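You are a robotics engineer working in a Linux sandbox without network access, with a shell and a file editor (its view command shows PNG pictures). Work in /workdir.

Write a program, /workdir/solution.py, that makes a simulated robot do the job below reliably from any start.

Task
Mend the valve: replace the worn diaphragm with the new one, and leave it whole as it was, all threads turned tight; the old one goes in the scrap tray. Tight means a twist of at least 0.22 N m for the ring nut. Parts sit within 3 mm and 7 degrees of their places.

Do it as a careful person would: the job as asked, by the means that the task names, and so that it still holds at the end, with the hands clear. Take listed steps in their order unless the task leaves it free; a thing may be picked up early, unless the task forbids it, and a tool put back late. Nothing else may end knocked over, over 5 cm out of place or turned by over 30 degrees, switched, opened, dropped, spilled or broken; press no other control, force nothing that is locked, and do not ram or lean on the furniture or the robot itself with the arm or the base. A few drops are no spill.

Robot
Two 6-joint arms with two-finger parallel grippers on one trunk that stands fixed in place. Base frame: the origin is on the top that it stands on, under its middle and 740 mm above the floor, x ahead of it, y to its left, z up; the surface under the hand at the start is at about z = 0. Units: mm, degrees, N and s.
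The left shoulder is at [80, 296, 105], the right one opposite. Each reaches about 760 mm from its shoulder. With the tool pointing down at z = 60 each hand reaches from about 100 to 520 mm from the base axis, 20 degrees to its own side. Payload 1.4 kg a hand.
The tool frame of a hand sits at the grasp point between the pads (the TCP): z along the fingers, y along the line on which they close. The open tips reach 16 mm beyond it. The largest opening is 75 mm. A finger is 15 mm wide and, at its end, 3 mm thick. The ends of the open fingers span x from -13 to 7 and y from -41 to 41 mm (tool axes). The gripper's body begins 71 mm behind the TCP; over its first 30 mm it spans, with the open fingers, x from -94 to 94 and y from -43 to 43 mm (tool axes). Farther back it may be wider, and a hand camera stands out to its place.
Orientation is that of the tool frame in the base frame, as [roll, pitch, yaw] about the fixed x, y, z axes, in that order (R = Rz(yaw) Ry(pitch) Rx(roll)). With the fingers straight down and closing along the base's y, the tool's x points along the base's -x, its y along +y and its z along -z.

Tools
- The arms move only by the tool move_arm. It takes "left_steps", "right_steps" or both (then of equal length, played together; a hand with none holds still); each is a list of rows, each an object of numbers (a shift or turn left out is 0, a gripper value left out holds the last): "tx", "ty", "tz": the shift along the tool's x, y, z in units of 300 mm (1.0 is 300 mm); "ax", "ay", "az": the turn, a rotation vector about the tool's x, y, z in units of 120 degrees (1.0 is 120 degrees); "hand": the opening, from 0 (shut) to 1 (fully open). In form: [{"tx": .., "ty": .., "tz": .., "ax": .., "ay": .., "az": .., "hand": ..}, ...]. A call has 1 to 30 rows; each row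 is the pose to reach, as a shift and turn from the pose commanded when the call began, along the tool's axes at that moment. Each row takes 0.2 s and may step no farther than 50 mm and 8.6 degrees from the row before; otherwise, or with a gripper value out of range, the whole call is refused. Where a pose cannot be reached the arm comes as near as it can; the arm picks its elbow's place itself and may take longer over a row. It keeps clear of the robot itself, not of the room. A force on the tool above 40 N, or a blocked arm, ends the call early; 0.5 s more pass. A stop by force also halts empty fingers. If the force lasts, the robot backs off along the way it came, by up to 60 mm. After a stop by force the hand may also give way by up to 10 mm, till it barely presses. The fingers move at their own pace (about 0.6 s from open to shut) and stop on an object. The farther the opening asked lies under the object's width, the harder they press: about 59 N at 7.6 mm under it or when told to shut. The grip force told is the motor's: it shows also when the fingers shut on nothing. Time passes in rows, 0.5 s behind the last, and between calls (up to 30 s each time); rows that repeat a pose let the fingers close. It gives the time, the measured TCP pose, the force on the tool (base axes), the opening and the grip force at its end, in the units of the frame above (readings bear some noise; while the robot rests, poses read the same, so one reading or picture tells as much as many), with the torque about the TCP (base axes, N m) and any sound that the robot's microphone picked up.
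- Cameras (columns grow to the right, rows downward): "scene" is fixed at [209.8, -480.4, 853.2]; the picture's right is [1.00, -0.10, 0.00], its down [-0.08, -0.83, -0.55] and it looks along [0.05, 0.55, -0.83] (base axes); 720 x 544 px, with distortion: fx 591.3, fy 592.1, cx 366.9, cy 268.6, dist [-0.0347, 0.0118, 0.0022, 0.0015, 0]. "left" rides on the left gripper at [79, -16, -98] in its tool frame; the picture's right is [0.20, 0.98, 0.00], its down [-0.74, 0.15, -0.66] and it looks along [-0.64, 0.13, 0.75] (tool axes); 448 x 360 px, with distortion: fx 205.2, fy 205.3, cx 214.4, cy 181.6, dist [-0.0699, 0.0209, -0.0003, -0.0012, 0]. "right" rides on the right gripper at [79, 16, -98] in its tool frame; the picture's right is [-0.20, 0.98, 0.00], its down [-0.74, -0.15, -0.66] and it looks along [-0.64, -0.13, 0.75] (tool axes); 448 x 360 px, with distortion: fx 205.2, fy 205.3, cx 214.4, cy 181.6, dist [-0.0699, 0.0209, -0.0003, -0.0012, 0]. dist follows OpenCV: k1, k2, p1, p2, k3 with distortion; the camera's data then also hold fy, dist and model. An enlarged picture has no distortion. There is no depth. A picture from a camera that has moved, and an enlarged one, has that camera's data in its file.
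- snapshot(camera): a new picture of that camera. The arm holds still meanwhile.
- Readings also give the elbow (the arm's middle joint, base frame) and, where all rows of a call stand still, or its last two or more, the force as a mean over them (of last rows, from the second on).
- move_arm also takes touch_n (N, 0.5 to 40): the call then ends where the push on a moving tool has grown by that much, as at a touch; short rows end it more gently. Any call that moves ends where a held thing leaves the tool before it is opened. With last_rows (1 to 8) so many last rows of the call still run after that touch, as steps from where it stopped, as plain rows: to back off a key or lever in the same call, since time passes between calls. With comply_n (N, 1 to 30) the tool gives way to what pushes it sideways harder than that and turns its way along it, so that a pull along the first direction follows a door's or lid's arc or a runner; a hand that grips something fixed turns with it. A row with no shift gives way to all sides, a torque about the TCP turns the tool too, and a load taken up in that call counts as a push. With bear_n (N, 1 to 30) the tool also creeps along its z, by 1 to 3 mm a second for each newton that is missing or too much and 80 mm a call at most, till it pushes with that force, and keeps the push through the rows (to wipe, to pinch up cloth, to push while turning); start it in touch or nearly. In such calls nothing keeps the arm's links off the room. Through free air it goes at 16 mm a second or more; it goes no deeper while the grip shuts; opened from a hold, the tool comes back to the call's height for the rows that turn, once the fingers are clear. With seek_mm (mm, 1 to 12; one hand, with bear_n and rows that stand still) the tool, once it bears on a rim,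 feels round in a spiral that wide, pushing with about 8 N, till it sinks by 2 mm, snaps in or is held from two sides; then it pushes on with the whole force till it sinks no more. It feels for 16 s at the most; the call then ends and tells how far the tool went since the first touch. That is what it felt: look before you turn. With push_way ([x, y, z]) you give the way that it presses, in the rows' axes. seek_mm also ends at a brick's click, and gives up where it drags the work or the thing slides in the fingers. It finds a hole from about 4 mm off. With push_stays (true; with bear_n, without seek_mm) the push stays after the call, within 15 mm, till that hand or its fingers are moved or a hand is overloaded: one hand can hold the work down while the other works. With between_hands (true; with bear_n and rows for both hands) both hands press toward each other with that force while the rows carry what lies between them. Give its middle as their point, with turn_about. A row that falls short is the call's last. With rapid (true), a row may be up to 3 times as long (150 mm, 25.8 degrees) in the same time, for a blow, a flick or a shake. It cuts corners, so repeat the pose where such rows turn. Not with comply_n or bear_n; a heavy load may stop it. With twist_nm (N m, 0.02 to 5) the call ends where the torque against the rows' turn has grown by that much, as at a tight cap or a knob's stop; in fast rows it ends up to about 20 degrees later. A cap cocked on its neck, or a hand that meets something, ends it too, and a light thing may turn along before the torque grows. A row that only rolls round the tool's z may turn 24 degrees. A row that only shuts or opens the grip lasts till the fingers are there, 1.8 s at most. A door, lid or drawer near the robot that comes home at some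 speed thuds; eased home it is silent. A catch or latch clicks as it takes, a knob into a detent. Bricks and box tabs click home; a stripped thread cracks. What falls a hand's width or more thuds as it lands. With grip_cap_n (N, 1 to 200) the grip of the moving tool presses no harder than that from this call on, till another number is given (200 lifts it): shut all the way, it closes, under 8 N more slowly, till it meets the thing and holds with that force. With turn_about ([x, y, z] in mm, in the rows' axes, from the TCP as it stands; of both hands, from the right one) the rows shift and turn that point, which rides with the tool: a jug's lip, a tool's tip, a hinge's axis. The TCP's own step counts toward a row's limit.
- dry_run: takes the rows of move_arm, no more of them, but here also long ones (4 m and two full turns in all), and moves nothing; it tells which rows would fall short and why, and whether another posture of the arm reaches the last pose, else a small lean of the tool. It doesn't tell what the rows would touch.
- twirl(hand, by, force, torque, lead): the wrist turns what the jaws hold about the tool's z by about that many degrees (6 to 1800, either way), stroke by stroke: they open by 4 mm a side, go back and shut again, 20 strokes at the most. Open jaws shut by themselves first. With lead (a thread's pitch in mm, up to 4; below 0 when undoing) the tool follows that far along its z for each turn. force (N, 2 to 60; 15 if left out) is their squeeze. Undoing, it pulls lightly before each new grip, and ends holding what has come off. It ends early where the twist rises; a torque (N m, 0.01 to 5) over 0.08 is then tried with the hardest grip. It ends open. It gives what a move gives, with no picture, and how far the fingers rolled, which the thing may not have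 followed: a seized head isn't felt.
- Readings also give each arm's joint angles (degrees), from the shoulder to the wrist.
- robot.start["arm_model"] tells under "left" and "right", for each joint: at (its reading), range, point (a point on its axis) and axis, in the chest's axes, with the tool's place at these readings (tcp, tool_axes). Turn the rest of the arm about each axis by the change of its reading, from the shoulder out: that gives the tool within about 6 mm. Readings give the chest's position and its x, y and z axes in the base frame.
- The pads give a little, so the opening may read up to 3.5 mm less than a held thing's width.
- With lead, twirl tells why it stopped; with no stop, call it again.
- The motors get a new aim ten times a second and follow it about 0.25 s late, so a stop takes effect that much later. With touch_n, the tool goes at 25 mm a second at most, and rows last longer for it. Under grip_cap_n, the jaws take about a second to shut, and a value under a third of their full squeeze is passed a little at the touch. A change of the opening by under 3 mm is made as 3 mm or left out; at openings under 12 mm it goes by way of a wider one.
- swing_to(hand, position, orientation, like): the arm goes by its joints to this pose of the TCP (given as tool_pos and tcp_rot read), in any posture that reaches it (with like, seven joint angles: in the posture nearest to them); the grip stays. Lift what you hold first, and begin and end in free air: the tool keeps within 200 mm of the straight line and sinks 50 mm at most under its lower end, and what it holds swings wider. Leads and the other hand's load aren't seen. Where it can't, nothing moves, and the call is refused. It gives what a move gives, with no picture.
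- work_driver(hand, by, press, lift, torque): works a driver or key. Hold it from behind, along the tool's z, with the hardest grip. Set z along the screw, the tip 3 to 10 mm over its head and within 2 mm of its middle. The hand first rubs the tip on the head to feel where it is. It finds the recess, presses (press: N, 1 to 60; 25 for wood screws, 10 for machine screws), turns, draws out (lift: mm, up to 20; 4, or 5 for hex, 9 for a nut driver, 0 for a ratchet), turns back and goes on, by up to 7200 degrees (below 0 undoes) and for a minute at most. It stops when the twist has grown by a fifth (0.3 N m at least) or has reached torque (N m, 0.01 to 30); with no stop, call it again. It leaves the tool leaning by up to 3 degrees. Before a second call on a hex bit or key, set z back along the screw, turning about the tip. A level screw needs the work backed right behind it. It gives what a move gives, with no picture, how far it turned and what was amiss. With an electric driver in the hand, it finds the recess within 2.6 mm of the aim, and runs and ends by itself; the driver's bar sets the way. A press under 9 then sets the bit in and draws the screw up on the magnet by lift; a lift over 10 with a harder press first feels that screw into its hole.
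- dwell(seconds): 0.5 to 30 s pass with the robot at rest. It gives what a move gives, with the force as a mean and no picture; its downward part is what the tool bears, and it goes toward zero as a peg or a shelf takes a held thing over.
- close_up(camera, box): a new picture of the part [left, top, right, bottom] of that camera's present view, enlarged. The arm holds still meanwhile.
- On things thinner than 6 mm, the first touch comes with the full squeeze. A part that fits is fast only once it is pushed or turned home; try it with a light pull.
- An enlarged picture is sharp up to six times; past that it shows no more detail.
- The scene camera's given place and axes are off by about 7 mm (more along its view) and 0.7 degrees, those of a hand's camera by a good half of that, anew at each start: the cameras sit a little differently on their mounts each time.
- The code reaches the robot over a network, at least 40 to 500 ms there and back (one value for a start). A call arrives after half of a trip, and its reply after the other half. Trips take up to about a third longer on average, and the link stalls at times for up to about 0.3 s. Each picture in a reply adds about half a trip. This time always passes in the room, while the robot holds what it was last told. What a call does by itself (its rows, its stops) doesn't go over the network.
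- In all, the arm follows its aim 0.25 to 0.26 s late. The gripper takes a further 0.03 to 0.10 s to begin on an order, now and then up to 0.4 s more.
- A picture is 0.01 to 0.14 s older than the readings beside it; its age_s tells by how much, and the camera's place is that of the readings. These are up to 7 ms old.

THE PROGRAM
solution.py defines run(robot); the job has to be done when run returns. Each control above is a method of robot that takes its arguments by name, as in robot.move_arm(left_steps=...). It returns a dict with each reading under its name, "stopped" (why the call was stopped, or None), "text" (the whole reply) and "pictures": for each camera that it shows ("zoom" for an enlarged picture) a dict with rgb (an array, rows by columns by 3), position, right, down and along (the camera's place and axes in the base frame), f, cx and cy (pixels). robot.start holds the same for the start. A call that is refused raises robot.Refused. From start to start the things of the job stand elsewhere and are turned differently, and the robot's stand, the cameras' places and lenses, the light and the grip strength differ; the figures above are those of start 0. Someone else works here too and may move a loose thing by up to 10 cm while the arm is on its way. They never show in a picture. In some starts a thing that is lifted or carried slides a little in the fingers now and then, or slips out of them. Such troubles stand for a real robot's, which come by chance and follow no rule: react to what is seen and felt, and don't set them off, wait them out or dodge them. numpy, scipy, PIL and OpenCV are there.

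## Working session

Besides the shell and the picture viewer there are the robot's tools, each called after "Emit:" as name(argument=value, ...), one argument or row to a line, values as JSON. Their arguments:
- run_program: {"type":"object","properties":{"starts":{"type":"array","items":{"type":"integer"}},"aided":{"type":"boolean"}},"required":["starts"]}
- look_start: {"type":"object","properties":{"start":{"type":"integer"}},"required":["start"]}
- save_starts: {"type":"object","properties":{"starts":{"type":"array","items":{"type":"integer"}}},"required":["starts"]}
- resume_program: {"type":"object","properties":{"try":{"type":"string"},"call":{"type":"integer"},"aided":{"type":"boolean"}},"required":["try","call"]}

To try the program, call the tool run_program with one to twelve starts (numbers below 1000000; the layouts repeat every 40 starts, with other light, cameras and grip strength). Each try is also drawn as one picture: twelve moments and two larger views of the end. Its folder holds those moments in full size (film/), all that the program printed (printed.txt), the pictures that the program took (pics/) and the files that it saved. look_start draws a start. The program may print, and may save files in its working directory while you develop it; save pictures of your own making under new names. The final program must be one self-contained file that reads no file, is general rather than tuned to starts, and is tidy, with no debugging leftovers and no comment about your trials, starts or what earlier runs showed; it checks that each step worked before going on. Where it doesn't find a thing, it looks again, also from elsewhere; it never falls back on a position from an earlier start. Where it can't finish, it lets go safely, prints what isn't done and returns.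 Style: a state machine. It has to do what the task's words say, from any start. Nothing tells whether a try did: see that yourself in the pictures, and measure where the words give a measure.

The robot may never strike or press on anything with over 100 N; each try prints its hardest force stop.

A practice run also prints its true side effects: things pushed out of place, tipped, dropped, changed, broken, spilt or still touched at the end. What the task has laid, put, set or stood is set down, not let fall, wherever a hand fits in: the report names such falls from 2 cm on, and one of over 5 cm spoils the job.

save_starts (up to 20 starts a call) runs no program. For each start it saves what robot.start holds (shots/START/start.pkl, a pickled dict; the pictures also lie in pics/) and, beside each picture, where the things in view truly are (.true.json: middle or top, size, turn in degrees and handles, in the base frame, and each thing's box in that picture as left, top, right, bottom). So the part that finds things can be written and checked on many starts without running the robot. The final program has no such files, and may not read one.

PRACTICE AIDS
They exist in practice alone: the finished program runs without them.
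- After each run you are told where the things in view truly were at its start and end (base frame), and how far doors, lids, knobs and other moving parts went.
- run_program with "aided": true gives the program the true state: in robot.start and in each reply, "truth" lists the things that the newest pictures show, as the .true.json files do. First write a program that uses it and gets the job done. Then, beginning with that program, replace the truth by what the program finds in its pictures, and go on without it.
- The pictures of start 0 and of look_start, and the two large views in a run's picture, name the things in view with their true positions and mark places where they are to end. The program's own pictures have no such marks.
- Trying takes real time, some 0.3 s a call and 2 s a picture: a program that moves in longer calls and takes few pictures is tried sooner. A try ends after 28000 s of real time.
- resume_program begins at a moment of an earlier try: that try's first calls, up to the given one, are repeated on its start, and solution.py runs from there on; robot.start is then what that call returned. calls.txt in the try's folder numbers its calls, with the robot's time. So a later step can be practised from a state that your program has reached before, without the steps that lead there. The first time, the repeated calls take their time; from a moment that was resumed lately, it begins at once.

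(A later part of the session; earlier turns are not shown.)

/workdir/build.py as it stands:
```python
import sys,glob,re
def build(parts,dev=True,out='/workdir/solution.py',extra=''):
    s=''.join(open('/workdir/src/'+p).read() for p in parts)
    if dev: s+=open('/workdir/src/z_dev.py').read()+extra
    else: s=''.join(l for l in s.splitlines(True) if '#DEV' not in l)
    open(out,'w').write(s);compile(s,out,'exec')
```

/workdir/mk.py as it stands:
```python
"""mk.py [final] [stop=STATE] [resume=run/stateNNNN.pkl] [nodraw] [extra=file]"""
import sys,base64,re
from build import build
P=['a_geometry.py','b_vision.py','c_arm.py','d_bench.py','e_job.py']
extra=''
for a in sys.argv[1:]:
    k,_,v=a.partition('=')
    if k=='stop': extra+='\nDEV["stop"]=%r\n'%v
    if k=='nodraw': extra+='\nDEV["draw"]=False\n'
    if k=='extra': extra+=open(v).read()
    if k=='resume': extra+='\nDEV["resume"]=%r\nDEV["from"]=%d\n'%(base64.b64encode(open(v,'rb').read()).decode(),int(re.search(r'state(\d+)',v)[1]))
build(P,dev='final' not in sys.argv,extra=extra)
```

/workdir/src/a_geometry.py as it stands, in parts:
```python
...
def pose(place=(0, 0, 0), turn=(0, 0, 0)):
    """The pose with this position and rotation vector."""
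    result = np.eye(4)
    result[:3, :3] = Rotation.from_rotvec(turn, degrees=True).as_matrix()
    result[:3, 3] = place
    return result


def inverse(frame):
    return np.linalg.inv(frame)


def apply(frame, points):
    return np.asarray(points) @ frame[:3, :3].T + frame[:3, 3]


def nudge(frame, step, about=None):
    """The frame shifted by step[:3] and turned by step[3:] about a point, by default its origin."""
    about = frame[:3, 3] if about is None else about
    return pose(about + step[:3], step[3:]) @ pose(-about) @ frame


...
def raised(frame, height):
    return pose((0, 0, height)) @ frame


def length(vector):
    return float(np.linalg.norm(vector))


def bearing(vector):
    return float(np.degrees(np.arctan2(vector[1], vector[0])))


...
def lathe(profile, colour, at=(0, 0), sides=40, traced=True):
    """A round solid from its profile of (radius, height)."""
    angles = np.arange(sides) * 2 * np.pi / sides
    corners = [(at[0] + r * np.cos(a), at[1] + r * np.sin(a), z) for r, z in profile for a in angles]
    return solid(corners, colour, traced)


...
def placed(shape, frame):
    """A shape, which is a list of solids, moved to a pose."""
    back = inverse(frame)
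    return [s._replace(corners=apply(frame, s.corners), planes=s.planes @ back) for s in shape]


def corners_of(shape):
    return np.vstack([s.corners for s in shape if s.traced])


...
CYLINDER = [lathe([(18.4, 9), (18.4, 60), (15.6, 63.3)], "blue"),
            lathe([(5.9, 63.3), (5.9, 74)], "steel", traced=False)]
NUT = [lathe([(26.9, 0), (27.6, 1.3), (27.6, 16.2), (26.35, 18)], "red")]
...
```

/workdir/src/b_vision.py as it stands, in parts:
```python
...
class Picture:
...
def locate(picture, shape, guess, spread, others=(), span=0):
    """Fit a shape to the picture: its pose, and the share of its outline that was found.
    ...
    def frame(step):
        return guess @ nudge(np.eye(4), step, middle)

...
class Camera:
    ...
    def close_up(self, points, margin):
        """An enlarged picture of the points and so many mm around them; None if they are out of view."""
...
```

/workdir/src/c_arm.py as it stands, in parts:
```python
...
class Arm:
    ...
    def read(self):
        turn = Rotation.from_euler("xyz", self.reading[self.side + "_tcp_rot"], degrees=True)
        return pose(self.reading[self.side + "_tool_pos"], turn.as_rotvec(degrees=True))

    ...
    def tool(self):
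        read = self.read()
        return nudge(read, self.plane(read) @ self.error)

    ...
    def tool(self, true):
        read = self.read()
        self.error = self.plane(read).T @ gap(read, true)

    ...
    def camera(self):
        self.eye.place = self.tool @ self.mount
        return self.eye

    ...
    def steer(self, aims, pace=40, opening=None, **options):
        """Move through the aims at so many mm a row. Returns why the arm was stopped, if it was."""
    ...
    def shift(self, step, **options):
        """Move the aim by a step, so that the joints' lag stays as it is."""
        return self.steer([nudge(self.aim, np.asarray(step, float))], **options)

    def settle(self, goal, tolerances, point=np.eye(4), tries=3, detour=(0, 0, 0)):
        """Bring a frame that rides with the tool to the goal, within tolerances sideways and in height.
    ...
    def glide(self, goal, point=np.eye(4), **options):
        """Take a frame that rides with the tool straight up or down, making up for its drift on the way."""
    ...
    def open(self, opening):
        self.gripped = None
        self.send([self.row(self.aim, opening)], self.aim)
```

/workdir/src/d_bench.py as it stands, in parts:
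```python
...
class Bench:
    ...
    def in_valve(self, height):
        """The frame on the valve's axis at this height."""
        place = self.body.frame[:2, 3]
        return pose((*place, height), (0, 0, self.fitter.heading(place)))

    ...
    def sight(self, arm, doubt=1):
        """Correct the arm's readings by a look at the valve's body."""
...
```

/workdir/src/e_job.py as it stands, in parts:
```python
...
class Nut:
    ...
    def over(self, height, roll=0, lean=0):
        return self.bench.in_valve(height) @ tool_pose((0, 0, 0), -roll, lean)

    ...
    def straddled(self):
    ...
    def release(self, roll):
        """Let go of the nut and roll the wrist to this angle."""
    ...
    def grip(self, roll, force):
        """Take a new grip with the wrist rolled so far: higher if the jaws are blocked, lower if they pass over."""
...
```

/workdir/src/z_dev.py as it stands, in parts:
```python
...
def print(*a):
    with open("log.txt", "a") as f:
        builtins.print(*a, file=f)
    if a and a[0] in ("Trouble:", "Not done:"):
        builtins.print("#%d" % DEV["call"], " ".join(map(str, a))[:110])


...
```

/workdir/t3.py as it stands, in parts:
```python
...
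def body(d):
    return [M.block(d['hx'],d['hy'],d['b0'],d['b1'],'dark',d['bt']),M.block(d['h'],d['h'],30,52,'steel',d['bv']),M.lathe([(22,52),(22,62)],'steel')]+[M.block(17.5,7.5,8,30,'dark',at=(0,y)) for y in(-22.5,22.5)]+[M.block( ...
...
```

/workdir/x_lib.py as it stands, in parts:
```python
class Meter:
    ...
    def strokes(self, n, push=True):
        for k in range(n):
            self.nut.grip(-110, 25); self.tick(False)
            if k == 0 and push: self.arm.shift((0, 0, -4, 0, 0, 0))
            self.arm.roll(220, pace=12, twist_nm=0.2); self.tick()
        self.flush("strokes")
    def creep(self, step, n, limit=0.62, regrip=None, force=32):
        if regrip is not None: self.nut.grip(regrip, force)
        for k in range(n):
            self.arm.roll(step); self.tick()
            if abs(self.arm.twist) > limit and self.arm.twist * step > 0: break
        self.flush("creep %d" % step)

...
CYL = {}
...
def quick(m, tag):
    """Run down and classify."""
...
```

View /workdir/view/m.png

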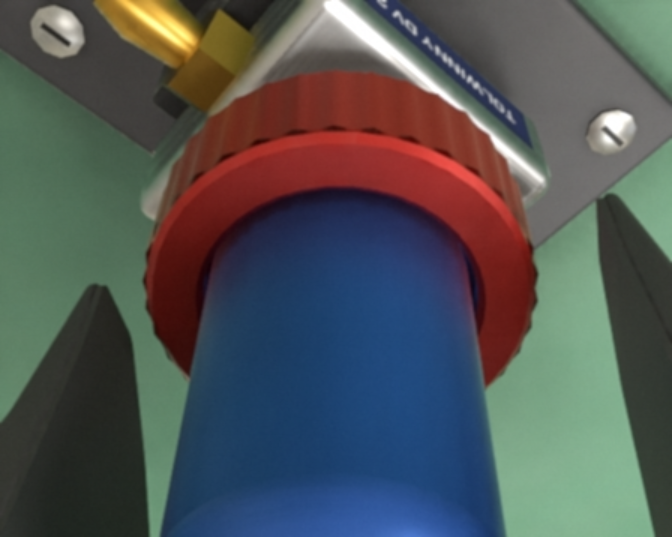

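```bash
cd /workdir; cat >> x_lib.py <<'EOF'

def offset(m, rolls=(-45, 45)):
    """Cylinder minus nut, base axes, from the sideways parts of two views."""
    b, arm, nut = m.bench, m.arm, m.nut
    rows, vals = [], []
    for roll in rolls:
        nut.release(roll); b.sight(arm)
        fingers = [s for a in b.arms for s in a.fingers()]
        gn = b.in_valve(63.25); gc = b.in_valve(70)
        pic = arm.camera.close_up(np.vstack([apply(gn, corners_of(NUT)), apply(gc, [(0, 0, 30)])]), 6)
        fn, sn = locate(pic, NUT, gn, (1, 1, 1, .01, .01, .01), fingers + placed(CYLINDER, gc), 3)
        gc = raised(fn, 6.75)
        barrel = [lathe([(18.4, 9), (18.4, 40)], "blue"), lathe([(18.39, 39), (18.39, 60)], "blue", traced=False)]
        fc, sc = locate(pic, CYLINDER, gc, (1, 1, .01, .01, .01, .01), fingers + placed(NUT, fn), 2)
        look = (fn[:3, 3] - pic.place[:3, 3])[:2]; look /= length(look)
        side = np.array([-look[1], look[0]])
        rows.append(side); vals.append((fc[:2, 3] - fn[:2, 3]) @ side)
    return np.linalg.lstsq(np.array(rows), np.array(vals), rcond=None)[0]

def wiggle(m):
    m.nut.grip(m.arm.wrist, 32); out = []
    for a in (-5, -3, 6, 2):
        m.arm.roll(a); out.append("%d:%.2f" % (CYL["ring nut"]["yaw"], m.arm.twist))
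    return " ".join(out)
EOF
cat > x_b.py <<'EOF'

def experiment(job):
    m = Meter(job); arm = m.arm; nut = m.nut
    rng = np.random.default_rng(1)
    with nut.straddled():
        nut.grip(0, 40); arm.roll(-8)
        for k in range(16):
            o = offset(m)
            w = wiggle(m)
            c = CYL["air cylinder"]
            builtins.print("off %s r %.2f" % (o.round(2), length(o)), c["centre"], c["yaw"], w)
            back = CYL["ring nut"]["yaw"] + 84
            if abs(back) > 2: arm.roll(back + 2 * np.sign(back))
            if k == 0: continue
            roll = (0, 90)[k % 2] 
            nut.release(roll)
            arm.settle(nut.over(106, roll), (0.8, 2.2))
            arm.grip(6)
            arm.open(72)
            arm.glide(nut.over(nut.level + 2, roll), touch_n=15)
EOF
cat x_lib.py x_b.py > /tmp/x.py; python3 mk.py nodraw resume=runs/033_start289/state0029.pkl extra=/tmp/x.py
```

```text
(no output)
```

Emit:
resume_program(
  try="033_start289",
  call=29,
  aided=true,
)

```text
start 289: the program ran to its end; ended at 467 s after 326 calls; force stops 0; side effects: none; picture: runs/066_start289/film.png
truly, at the start (base frame, mm): new diaphragm middle [285.0, -277.0, 13.0], turned 99.0 degrees; air cylinder middle [210.0, -100.0, 107.0], turned -90.0 degrees; ring nut middle [210.0, -100.0, 72.0], turned -90.0 degrees; scrap tray top [270.0, -430.0, 4.0], turned -90.0 degrees; scrap tray middle [270.0, -430.0, 16.0], turned -90.0 degrees; leaflet middle [509.0, -42.0, 133.0], turned -72.0 degrees
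truly, at the end (base frame, mm): new diaphragm middle [285.0, -277.0, 13.0], turned 99.0 degrees; air cylinder middle [210.0, -100.0, 107.0], turned -92.0 degrees; ring nut middle [210.0, -100.0, 72.0], turned -84.0 degrees; scrap tray top [270.0, -430.0, 4.0], turned -90.0 degrees; leaflet middle [509.0, -42.0, 133.0], turned -72.0 degrees; scrap tray middle [270.0, -430.0, 16.0], turned -90.0 degrees
off [0.05 0.08] r 0.09 [210.0, -100.0, 107.0] -90.0 -88:-0.22 -88:-0.41 -88:0.41 -88:0.51
off [0.11 0.06] r 0.12 [210.0, -100.0, 107.0] -90.0 -88:-0.28 -88:-0.47 -88:0.37 -89:0.46
off [0.38 0.53] r 0.65 [210.0, -100.0, 107.0] -90.0 -88:-0.27 -86:-0.09 -88:0.14 -90:0.12
off [0.61 0.33] r 0.70 [211.0, -100.0, 107.0] -90.0 -82:-0.08 -80:-0.09 -82:0.14 -84:0.12
off [0.71 0.52] r 0.88 [211.0, -100.0, 107.0] -90.0 -82:-0.11 -79:-0.13 -82:0.11 -84:0.07
off [0.71 0.54] r 0.89 [211.0, -100.0, 107.0] -90.0 -81:-0.09 -78:-0.10 -81:0.10 -82:0.09
off [0.45 0.11] r 0.46 [210.0, -100.0, 107.0] -91.0 -80:-0.12 -77:-0.11 -80:0.13 -82:0.14
off [0.35 0.19] r 0.40 [210.0, -100.0, 107.0] -91.0 -78:-0.14 -76:-0.07 -78:0.16 -80:0.13
off [0.34 0.26] r 0.43 [210.0, -100.0, 107.0] -90.0 -84:-0.08 -81:-0.04 -84:0.14 -85:0.13
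off [-0.28  0.65] r 0.71 [210.0, -99.0, 107.0] -90.0 -83:-0.08 -80:-0.08 -83:0.09 -85:0.10
off [-0.21  0.66] r 0.70 [210.0, -99.0, 107.0] -90.0 -82:-0.13 -79:-0.12 -82:0.11 -84:0.10
off [-0.09  0.57] r 0.58 [210.0, -99.0, 107.0] -91.0 -81:-0.08 -78:-0.10 -81:0.11 -83:0.13
off [0.01 0.6 ] r 0.60 [210.0, -99.0, 107.0] -91.0 -80:-0.06 -77:-0.17 -80:0.16 -81:0.08
off [0.29 0.44] r 0.53 [210.0, -100.0, 107.0] -91.0 -84:-0.06 -81:-0.13 -84:0.15 -86:0.14
off [-0.45 -0.57] r 0.73 [209.0, -101.0, 107.0] -91.0 -83:-0.08 -81:-0.15 -83:0.13 -85:0.10
off [-0.   -0.71] r 0.71 [210.0, -101.0, 107.0] -92.0 -83:-0.06 -80:-0.11 -83:0.08 -84:0.11
```

```bash
cd /workdir; cat >> x_lib.py <<'EOF'

def aside(m):
    """Cylinder minus nut along the tool's y, from the present view."""
    b, arm = m.bench, m.arm
    fingers = [s for a in b.arms for s in a.fingers()]
    yaw = bearing(arm.tool[:3, 1]) - 90
    gn = pose((*b.body.frame[:2, 3], m.nutz), (0, 0, yaw))
    pic = arm.camera.close_up(np.vstack([apply(gn, corners_of(NUT)), apply(gn, [(0, 0, 40)])]), 6)
    fn, sn = locate(pic, NUT, gn, (2, 2, 1, .01, .01, .01), fingers + placed(CYLINDER, raised(gn, 70 - m.nutz)), 4)
    gc = raised(fn, 70 - fn[2, 3])
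    fc, sc = locate(pic, CYLINDER, gc, (.01, 1, .01, .01, .01, .01), fingers + placed(NUT, fn), 2)
    fc2, sc2 = locate(pic, CYLINDER, gc, (.01, 1, .01, 1, .01, .01), fingers + placed(NUT, fn), 2)
    return (inverse(fn) @ fc)[1, 3], (inverse(fn) @ fc2)[1, 3], (inverse(arm.tool) @ fn)[1, 3], sn, sc

def centre_test(m, roll, n=5):
    b, arm, nut = m.bench, m.arm, m.nut
    nut.release(roll)
    goal = nut.over(m.nutz + 37, roll)
    arm.settle(goal, (1, 2)); b.sight(arm)
    e, e2, h, sn, sc = aside(m)
    out = ["roll %d: e %.2f/%.2f h %.2f s %.2f %.2f" % (roll, e, e2, h, sn, sc)]
    step = h
    for k in range(n):
        y = arm.tool[:3, 1]; before = arm.read()[:3, 3]
        aim = nudge(arm.aim, np.r_[y * step, 0, 0, 0])
        side = pose(y * 7) @ aim
        arm.steer([side, side, aim], pace=10)
        moved = (arm.read()[:3, 3] - before) @ y
        arm.grip(6); arm.open(60)
        e, e2, h, sn, sc = aside(m)
        out.append("| ask %.2f moved %.2f h %.2f e %.2f/%.2f" % (step, moved, h, e, e2))
        step = -e
    builtins.print(" ".join(out))
EOF
cat > x_b.py <<'EOF'

def experiment(job):
    m = Meter(job); arm = m.arm; nut = m.nut
    m.nutz = 69.25
    with nut.straddled():
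        for roll in (0, 90, 0, 90):
            centre_test(m, roll, 4)
        arm.glide(nut.over(nut.level + 2, 90), touch_n=15)
        nut.grip(0, 25)
        quick(m, "")
        builtins.print(offset(m))
EOF
cat x_lib.py x_b.py > /tmp/x.py; python3 mk.py nodraw resume=runs/033_start289/state0250.pkl extra=/tmp/x.py
```

```text
(no output)
```

Emit:
resume_program(
  try="033_start289",
  call=250,
  aided=true,
)

```text
start 289: the program ran to its end; ended at 631 s after 171 calls; force stops 0; side effects: none; picture: runs/067_start289/film.png
truly, at the start (base frame, mm): new diaphragm middle [285.0, -277.0, 13.0], turned 99.0 degrees; air cylinder middle [210.0, -100.0, 107.0], turned -90.0 degrees; ring nut middle [210.0, -100.0, 72.0], turned -90.0 degrees; scrap tray top [270.0, -430.0, 4.0], turned -90.0 degrees; scrap tray middle [270.0, -430.0, 16.0], turned -90.0 degrees; leaflet middle [509.0, -42.0, 133.0], turned -72.0 degrees
truly, at the end (base frame, mm): air cylinder middle [210.0, -100.0, 107.0], turned -93.0 degrees; ring nut middle [210.0, -100.0, 72.0], turned -64.0 degrees; worn diaphragm middle [272.0, -432.0, 17.0], turned -175.0 degrees; scrap tray top [270.0, -430.0, 4.0], turned -90.0 degrees; leaflet middle [509.0, -42.0, 133.0], turned -72.0 degrees; scrap tray middle [270.0, -430.0, 16.0], turned -90.0 degrees
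roll 0: e -0.26/-0.05 h 1.55 s 0.86 0.86 | ask 1.55 moved 3.96 h -0.83 e 1.10/1.31 | ask -1.10 moved 0.32 h -0.49 e 0.69/0.97 | ask -0.69 moved 0.80 h -0.53 e 0.76/0.98 | ask -0.76 moved 0.22 h 0.06 e 0.19/0.43
roll 90: e 0.17/0.64 h 2.78 s 0.87 0.70 | ask 2.78 moved 6.66 h -1.21 e 0.10/0.08 | ask -0.10 moved 2.10 h -1.68 e -0.01/0.00 | ask 0.01 moved 1.88 h -0.99 e -0.02/0.01 | ask 0.02 moved 2.27 h -1.69 e -0.10/-0.13
roll 0: e 0.56/0.68 h 0.27 s 0.90 0.86 | ask 0.27 moved 1.38 h -0.40 e 0.61/0.73 | ask -0.61 moved -0.14 h -0.33 e 0.61/0.67 | ask -0.61 moved 0.94 h -0.46 e 0.74/0.79 | ask -0.74 moved 0.20 h -0.52 e 0.85/0.86
roll 90: e 0.01/0.82 h 0.68 s 0.83 0.45 | ask 0.68 moved 1.22 h 0.46 e -0.41/-0.10 | ask 0.41 moved 0.91 h 0.52 e -0.52/-0.25 | ask 0.52 moved 2.94 h -0.30 e 0.70/0.94 | ask -0.70 moved 1.34 h 0.52 e -0.01/0.27
 y0 0.0 cyl [210.0, -100.0, 107.0] -93.0 1409:.12 1416:.10 1424:.10 1431:.09 1438:.13 1445:.14 1452:.11 1459:.11 1466:.10 1473:.12 1480:.11 1487:.12 1493:.23 1499:.45 1504:.68 | yaw -64.0
[-0.35  0.22]
```

```bash
cd /workdir; grep '^#' runs/067_start289/log.txt | sed -n '5,42p' | cut -c1-200 | sed 's/<experiment//; s/<centre_test//'
```

```text
#258 [395] r settle n2 : at [209.1 -98.9  99.8] lag [-0.7  1.3  3.9 -0.2  0.2 -0.3] F [-0.7, -1.9, -2.2] M [0.02, -0.07, 0.03] w 75.2 g 0.1  
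#259 [396] r settle n1 : at [210.2 -97.8 106.8] lag [-0.9  0.8  2.2 -0.4  0.3 -0.2] F [-1.5, -1.2, -1.3] M [0.03, -0.02, 0.01] w 75.2 g 0.2  
#262 [398] r centre_test n3 : at [208.2 -94.9 106.7] lag [ 0.9 -0.9  1.8 -0.5  0.3 -0.2] F [-2.6, -1.4, -1.7] M [0.02, -0.03, -0.03] w 75.2 g 0.0  
#263 [402] r grip n1 {'grip_cap_n': 6}: at [209.9 -95.9 108.1] lag [-0.8  0.1  0.4 -0.3  0.4  0. ] F [-0.2, 0.8, -0.3] M [-0.03, -0.01, 0.0] w 36.4 g 6.0  
#264 [404] r open n1 : at [209.8 -95.8 108.2] lag [-0.7  0.   0.3 -0.2  0.5 -0.1] F [-0.9, -0.1, 0.0] M [-0.02, -0.01, 0.01] w 60.4 g 0.0  
#266 [406] r centre_test n3 : at [209.4 -95.8 108.2] lag [ 0.5 -0.6  0.4 -0.2  0.5  0. ] F [-1.9, 0.8, -0.8] M [-0.01, 0.01, -0.09] w 60.4 g 0.0  
#267 [409] r grip n1 {'grip_cap_n': 6}: at [210.4 -96.2 108.4] lag [-0.5 -0.2  0.2 -0.4  0.4  0.1] F [-1.0, 0.3, 0.1] M [-0.04, -0.01, -0.02] w 36.4 g 5.5  
#268 [410] r open n1 : at [210.3 -96.  108.4] lag [-0.4 -0.4  0.2 -0.4  0.4  0.1] F [-0.1, -0.9, -0.6] M [0.01, 0.04, -0.06] w 60.4 g 0.1  
#270 [412] r centre_test n3 : at [209.6 -95.6 108.3] lag [ 0.9 -1.3  0.3 -0.4  0.4  0.1] F [-0.5, 0.8, 0.3] M [0.02, 0.03, -0.01] w 60.4 g 0.0  
#271 [415] r grip n1 {'grip_cap_n': 6}: at [210.2 -96.1 108.1] lag [ 0.3 -0.8  0.5 -0.4  0.4 -0. ] F [-0.4, 1.0, 0.1] M [-0.01, 0.02, -0.04] w 36.4 g 5.3  
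#272 [416] r open n1 : at [210.2 -96.1 108.1] lag [ 0.3 -0.8  0.5 -0.4  0.4 -0. ] F [-1.0, 1.1, -0.3] M [-0.01, -0.01, -0.05] w 60.4 g 0.1  
#274 [418] r centre_test n3 : at [210.  -96.  108.1] lag [ 1.1 -1.3  0.5 -0.4  0.4 -0.1] F [-0.9, 1.3, -0.2] M [-0.03, -0.02, -0.05] w 60.4 g 0.1  
#275 [421] r grip n1 {'grip_cap_n': 6}: at [211.  -96.4 108.2] lag [ 0.1 -0.9  0.4 -0.4  0.4  0.1] F [-1.2, 0.4, -0.3] M [-0.02, -0.01, 0.01] w 36.4 g 5.4  
#276 [423] r open n1 : at [211.  -96.4 108.2] lag [ 0.1 -0.9  0.4 -0.4  0.4  0.1] F [-1.5, -0.4, -0.2] M [-0.04, 0.0, -0.04] w 60.4 g 0.1  
#278 [424] r open<release n1 : at [211.  -96.5 108.3] lag [ 0.1 -0.8  0.3 -0.4  0.4  0.1] F [-0.3, 0.4, -0.4] M [0.02, 0.02, -0.04] w 72.4 g 0.0  
#279 [426] r roll<release n5 : at [213.9 -95.2 107.8] lag [-2.8 -2.1  0.8  0.   0.2 -0.6] F [2.3, 3.5, 0.0] M [-0.03, -0.05, 0.07] w 72.4 g 0.1  
#280 [427] r settle n1 : at [208.7 -99.5 106.1] lag [-1.6  0.1  0.8  0.2 -0.1 -0.6] F [1.7, 2.4, 0.4] M [-0.04, 0.01, 0.04] w 72.4 g 0.1  
#281 [428] r settle n1 : at [208.6 -99.3 106.1] lag [-0.4  1.4  0.9  0.2 -0.1 -0.5] F [0.6, 0.9, 0.0] M [-0.03, 0.0, 0.05] w 72.4 g 0.1  
#282 [429] r settle n1 : at [208.5 -99.2 106.1] lag [ 0.5  2.4  1.   0.2 -0.1 -0.5] F [-0.9, -0.9, -0.4] M [-0.03, -0.02, 0.03] w 72.4 g 0.1  
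#285 [432] r centre_test n3 : at [213.4 -95.6 106.5] lag [-2.9  0.   0.7  0.2 -0.1 -0.1] F [2.7, 2.1, 1.2] M [-0.01, -0.03, -0.02] w 72.4 g 0.1  
#286 [435] r grip n1 {'grip_cap_n': 6}: at [210.6 -97.1 105.6] lag [-0.1  1.5  1.6  0.5 -0.4 -0.2] F [1.9, 1.5, 0.2] M [-0.05, 0.06, -0.01] w 36.4 g 4.6  
#287 [436] r open n1 : at [210.8 -96.7 105.8] lag [-0.3  1.1  1.4  0.3 -0.3 -0.2] F [2.4, 1.4, 0.5] M [-0.03, -0.02, 0.01] w 60.4 g 0.0  
#289 [438] r centre_test n3 : at [211.9 -94.9 106.5] lag [-1.4 -0.8  0.7  0.1 -0.  -0.2] F [3.1, 2.2, 0.4] M [0.01, 0.02, 0.01] w 60.4 g 0.0  
#290 [441] r grip n1 {'grip_cap_n': 6}: at [210.5 -97.1 106.6] lag [-0.   1.4  0.6  0.4 -0.3 -0.2] F [1.7, 1.9, 1.5] M [0.01, 0.0, 0.01] w 36.0 g 4.2  
#291 [442] r open n1 : at [211.1 -96.5 106.4] lag [-0.6  0.8  0.8  0.2 -0.1 -0.2] F [1.3, 1.3, 1.6] M [-0.02, 0.06, -0.01] w 60.0 g 0.1  
#293 [444] r centre_test n3 : at [212.1 -94.9 106.3] lag [-1.6 -0.8  0.9  0.   0.1 -0.3] F [3.4, 1.7, 1.2] M [-0.03, 0.0, -0.03] w 60.0 g 0.0  
#294 [447] r grip n1 {'grip_cap_n': 6}: at [210.2 -97.1 105.8] lag [ 0.3  1.4  1.4  0.5 -0.4 -0.3] F [1.2, 1.0, 0.2] M [-0.05, 0.02, 0.04] w 36.0 g 4.2  
#295 [448] r open n1 : at [210.7 -96.8 105.8] lag [-0.2  1.1  1.4  0.4 -0.2 -0.3] F [2.3, 1.2, 1.0] M [-0.07, 0.03, -0.01] w 60.4 g 0.1  
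#297 [450] r centre_test n3 : at [212.5 -95.3 106.9] lag [-2.  -0.3  0.3  0.   0.1 -0.2] F [2.0, 2.2, 2.3] M [-0.08, 0.01, 0.01] w 60.4 g 0.2  
#298 [453] r grip n1 {'grip_cap_n': 6}: at [210.1 -97.2 106.4] lag [ 0.4  1.6  0.8  0.5 -0.3 -0.2] F [1.2, 0.1, 0.5] M [-0.05, 0.09, 0.01] w 36.0 g 4.6  
#299 [454] r open n1 : at [211.4 -96.4 106.4] lag [-0.9  0.8  0.8  0.2 -0.2 -0.2] F [1.3, 0.0, 1.7] M [-0.05, 0.01, -0.05] w 60.0 g 0.2  
#301 [456] r open<release n1 : at [211.3 -96.4 106.4] lag [-0.8  0.8  0.8  0.2 -0.2 -0.2] F [1.1, 0.5, -0.8] M [-0.03, 0.02, 0.01] w 72.0 g 0.0  
#302 [457] r roll<release n5 : at [209.1 -98.4 106.9] lag [ 1.4  2.8  0.3 -0.2  0.   0.6] F [-3.5, -3.9, -1.5] M [0.04, -0.06, -0.03] w 72.0 g 0.1  
#305 [460] r centre_test n3 : at [209.3 -95.8 106.8] lag [ 1.3  0.8  0.3 -0.3  0.1  0. ] F [-2.7, -1.7, -0.8] M [0.03, 0.03, -0.03] w 72.0 g 0.1  
#306 [463] r grip n1 {'grip_cap_n': 6}: at [210.2 -96.7 106.9] lag [ 0.4  1.7  0.2 -0.1  0.4  0.1] F [-2.6, -1.5, 0.3] M [-0.04, 0.01, 0.01] w 36.4 g 4.5  
#307 [464] r open n1 : at [210.5 -96.7 106.9] lag [ 0.1  1.7  0.2 -0.1  0.3  0.2] F [-1.2, -1.4, -1.2] M [-0.05, -0.01, -0.02] w 60.4 g 0.0  
#309 [466] r centre_test n3 : at [210.6 -96.8 106.9] lag [ 0.5  1.5  0.2 -0.1  0.3  0.1] F [-2.3, -1.3, -1.5] M [-0.04, -0.04, -0.01] w 60.4 g 0.1  
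#310 [470] r grip n1 {'grip_cap_n': 6}: at [210.7 -96.7 107. ] lag [ 0.4  1.4  0.1 -0.2  0.2  0.1] F [-2.5, -1.7, -0.1] M [-0.03, -0.01, -0.02] w 36.4 g 5.5  
```

```bash
cd /workdir; cat >> x_lib.py <<'EOF'

def creep_test(m, roll, n=2):
    b, arm, nut = m.bench, m.arm, m.nut
    nut.release(roll)
    goal = nut.over(m.nutz + 37, roll)
    arm.settle(goal, (1, 2)); b.sight(arm)
    out = ["roll %d: e %.2f" % (roll, aside(m)[0])]
    for k in range(n):
        arm.grip(6)
        e = aside(m)[0]
        y = arm.tool[:3, 1]; x = arm.tool[:3, 0]; before = arm.read()[:3, 3]
        trace = []
        for j in range(30):
            d = arm.read()[:3, 3] - before
            left = -e - d @ y
            if abs(left) < 0.08: break
            arm.shift(np.r_[y * np.clip(left, -0.5, 0.5), 0, 0, 0])
            d = arm.read()[:3, 3] - before
            trace.append("%.1f" % (d @ y))
        e1 = aside(m)[0]
        arm.open(60)
        out.append("| held %.2f [%s] dx %.1f dz %.1f -> %.2f open %.2f" % (e, " ".join(trace), d @ x, d[2], e1, aside(m)[0]))
    builtins.print(" ".join(out))

def finger_test(m, roll, n=5):
    b, arm, nut = m.bench, m.arm, m.nut
    nut.release(roll)
    goal = nut.over(m.nutz + 37, roll)
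    arm.settle(goal, (1, 2)); b.sight(arm)
    e, _, h, _, _ = aside(m)
    out = ["finger roll %d: e %.2f" % (roll, e)]
    side = np.sign(e)
    arm.shift(np.r_[arm.tool[:3, 1] * (h - 4 * side), 0, 0, 0])
    e, _, h, _, _ = aside(m)
    w = 2 * (18.4 + side * h) + 1.5
    for k in range(n):
        arm.open(w); got = arm.opening
        arm.open(60)
        e, _, h, _, _ = aside(m)
        out.append("| w %.1f got %.1f h %.2f e %.2f" % (w, got, h, e))
        if e * side < 0.08: break
        w -= 2 * abs(e)
    builtins.print(" ".join(out))
EOF
cat > x_b.py <<'EOF'

def experiment(job):
    m = Meter(job); arm = m.arm; nut = m.nut
    m.nutz = 69.25
    with nut.straddled():
        m.strokes(6); m.nutz = 63.8
        for roll in (0, 90):
            creep_test(m, roll, 2)
        builtins.print(offset(m))
        for k in range(2):
            nut.release(45); arm.settle(nut.over(101, 45), (1, 2)); arm.shift((3 - 6 * k, 3, 0, 0, 0, 0)); arm.grip(6); arm.open(72)
            builtins.print(offset(m))
            for roll in (0, 90):
                finger_test(m, roll)
            builtins.print(offset(m))
        arm.glide(nut.over(nut.level + 2, 45), touch_n=15)
        m.creep(10, 9, regrip=-110)
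        m.creep(4, 40, regrip=-80, limit=0.66)
EOF
cat x_lib.py x_b.py > /tmp/x.py; python3 mk.py nodraw resume=runs/033_start289/state0250.pkl extra=/tmp/x.py
```

```text
(no output)
```

Emit:
resume_program(
  try="033_start289",
  call=250,
  aided=true,
)

```text
start 289: the program ran to its end; ended at 710 s after 254 calls; force stops 0; side effects: none; picture: runs/068_start289/film.png
truly, at the start (base frame, mm): new diaphragm middle [285.0, -277.0, 13.0], turned 99.0 degrees; air cylinder middle [210.0, -100.0, 107.0], turned -90.0 degrees; ring nut middle [210.0, -100.0, 72.0], turned -90.0 degrees; scrap tray top [270.0, -430.0, 4.0], turned -90.0 degrees; scrap tray middle [270.0, -430.0, 16.0], turned -90.0 degrees; leaflet middle [509.0, -42.0, 133.0], turned -72.0 degrees
truly, at the end (base frame, mm): air cylinder middle [210.0, -101.0, 107.0], turned -93.0 degrees; ring nut middle [210.0, -100.0, 72.0], turned -66.0 degrees; worn diaphragm middle [272.0, -432.0, 17.0], turned -175.0 degrees; scrap tray top [270.0, -430.0, 4.0], turned -90.0 degrees; leaflet middle [509.0, -42.0, 133.0], turned -72.0 degrees; scrap tray middle [270.0, -430.0, 16.0], turned -90.0 degrees
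strokes [z77]220:0.12 [z76]438:0.11 654:0.09 [z75]872:0.13 [z74]1089:0.08 [z73]1306:0.10 | yaw 134.0 cyl ([210.0, -100.0, 107.0], 0, 0)
roll 0: e -0.09 | held -1.02 [0.1 0.2 0.2 1.0] dx -0.1 dz 0.0 -> -0.04 open 0.51 | held 0.07 [] dx 0.0 dz 0.0 -> 0.07 open 0.97
roll 90: e 0.08 | held -0.17 [0.1 0.1 0.1 -0.0 -0.0 -0.0 0.0 0.0 0.0 0.0 0.1] dx -0.3 dz 0.1 -> -0.63 open -0.06 | held -1.23 [0.2 0.2 0.2 0.7 1.0 1.0 1.1 1.2] dx 0.2 dz -0.2 -> -0.18 open 0.72
[0.36 0.86]
[0.57 0.23]
finger roll 0: e -0.07 | w 46.3 got 47.2 h -4.22 e -0.17 | w 46.0 got 47.2 h -4.39 e -0.13 | w 45.7 got 47.2 h -4.50 e -0.19 | w 45.3 got 44.4 h -4.51 e 0.90
finger roll 90: e 0.45 | w 46.8 got 47.2 h 4.88 e 0.64 | w 45.5 got 44.4 h 4.72 e -0.58
[-1.04 -0.18]
[-0.6   0.84]
finger roll 0: e 1.21 | w 45.2 got 44.0 h 3.58 e 0.63 | w 44.0 got 44.0 h 3.64 e 0.57 | w 42.8 got 44.4 h 3.69 e 0.54 | w 41.8 got 41.2 h 3.65 e -1.06
finger roll 90: e 0.38 | w 42.9 got 44.4 h 3.55 e 0.24 | w 42.4 got 41.2 h 3.19 e -0.52
[ 0.08 -0.82]
creep 10 1316:0.12 1326:0.14 1336:0.12 1346:0.15 1356:0.15 1366:0.11 1376:0.09 [z72]1386:0.08 1396:0.11 | yaw 44.0 cyl ([210.0, -101.0, 107.0], 0, 0)
creep 4 1398:0.09 1401:0.11 1405:0.10 1409:0.11 1413:0.12 1417:0.10 1422:0.18 1426:0.12 1430:0.12 1433:0.13 1437:0.15 1441:0.09 1445:0.10 1449:0.12 1454:0.10 1458:0.11 1462:0.14 1466:0.14 1470:0.12 1474:0.12 1478:0.12 1482:0.01 1486:0.08 1489:0.06 1493:0.21 1496:0.28 1499:0.43 1500:0.30 1500:0.33 1502:0.59 1505:0.71 | yaw -65.0 cyl ([210.0, -101.0, 107.0], 0, 0)
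```

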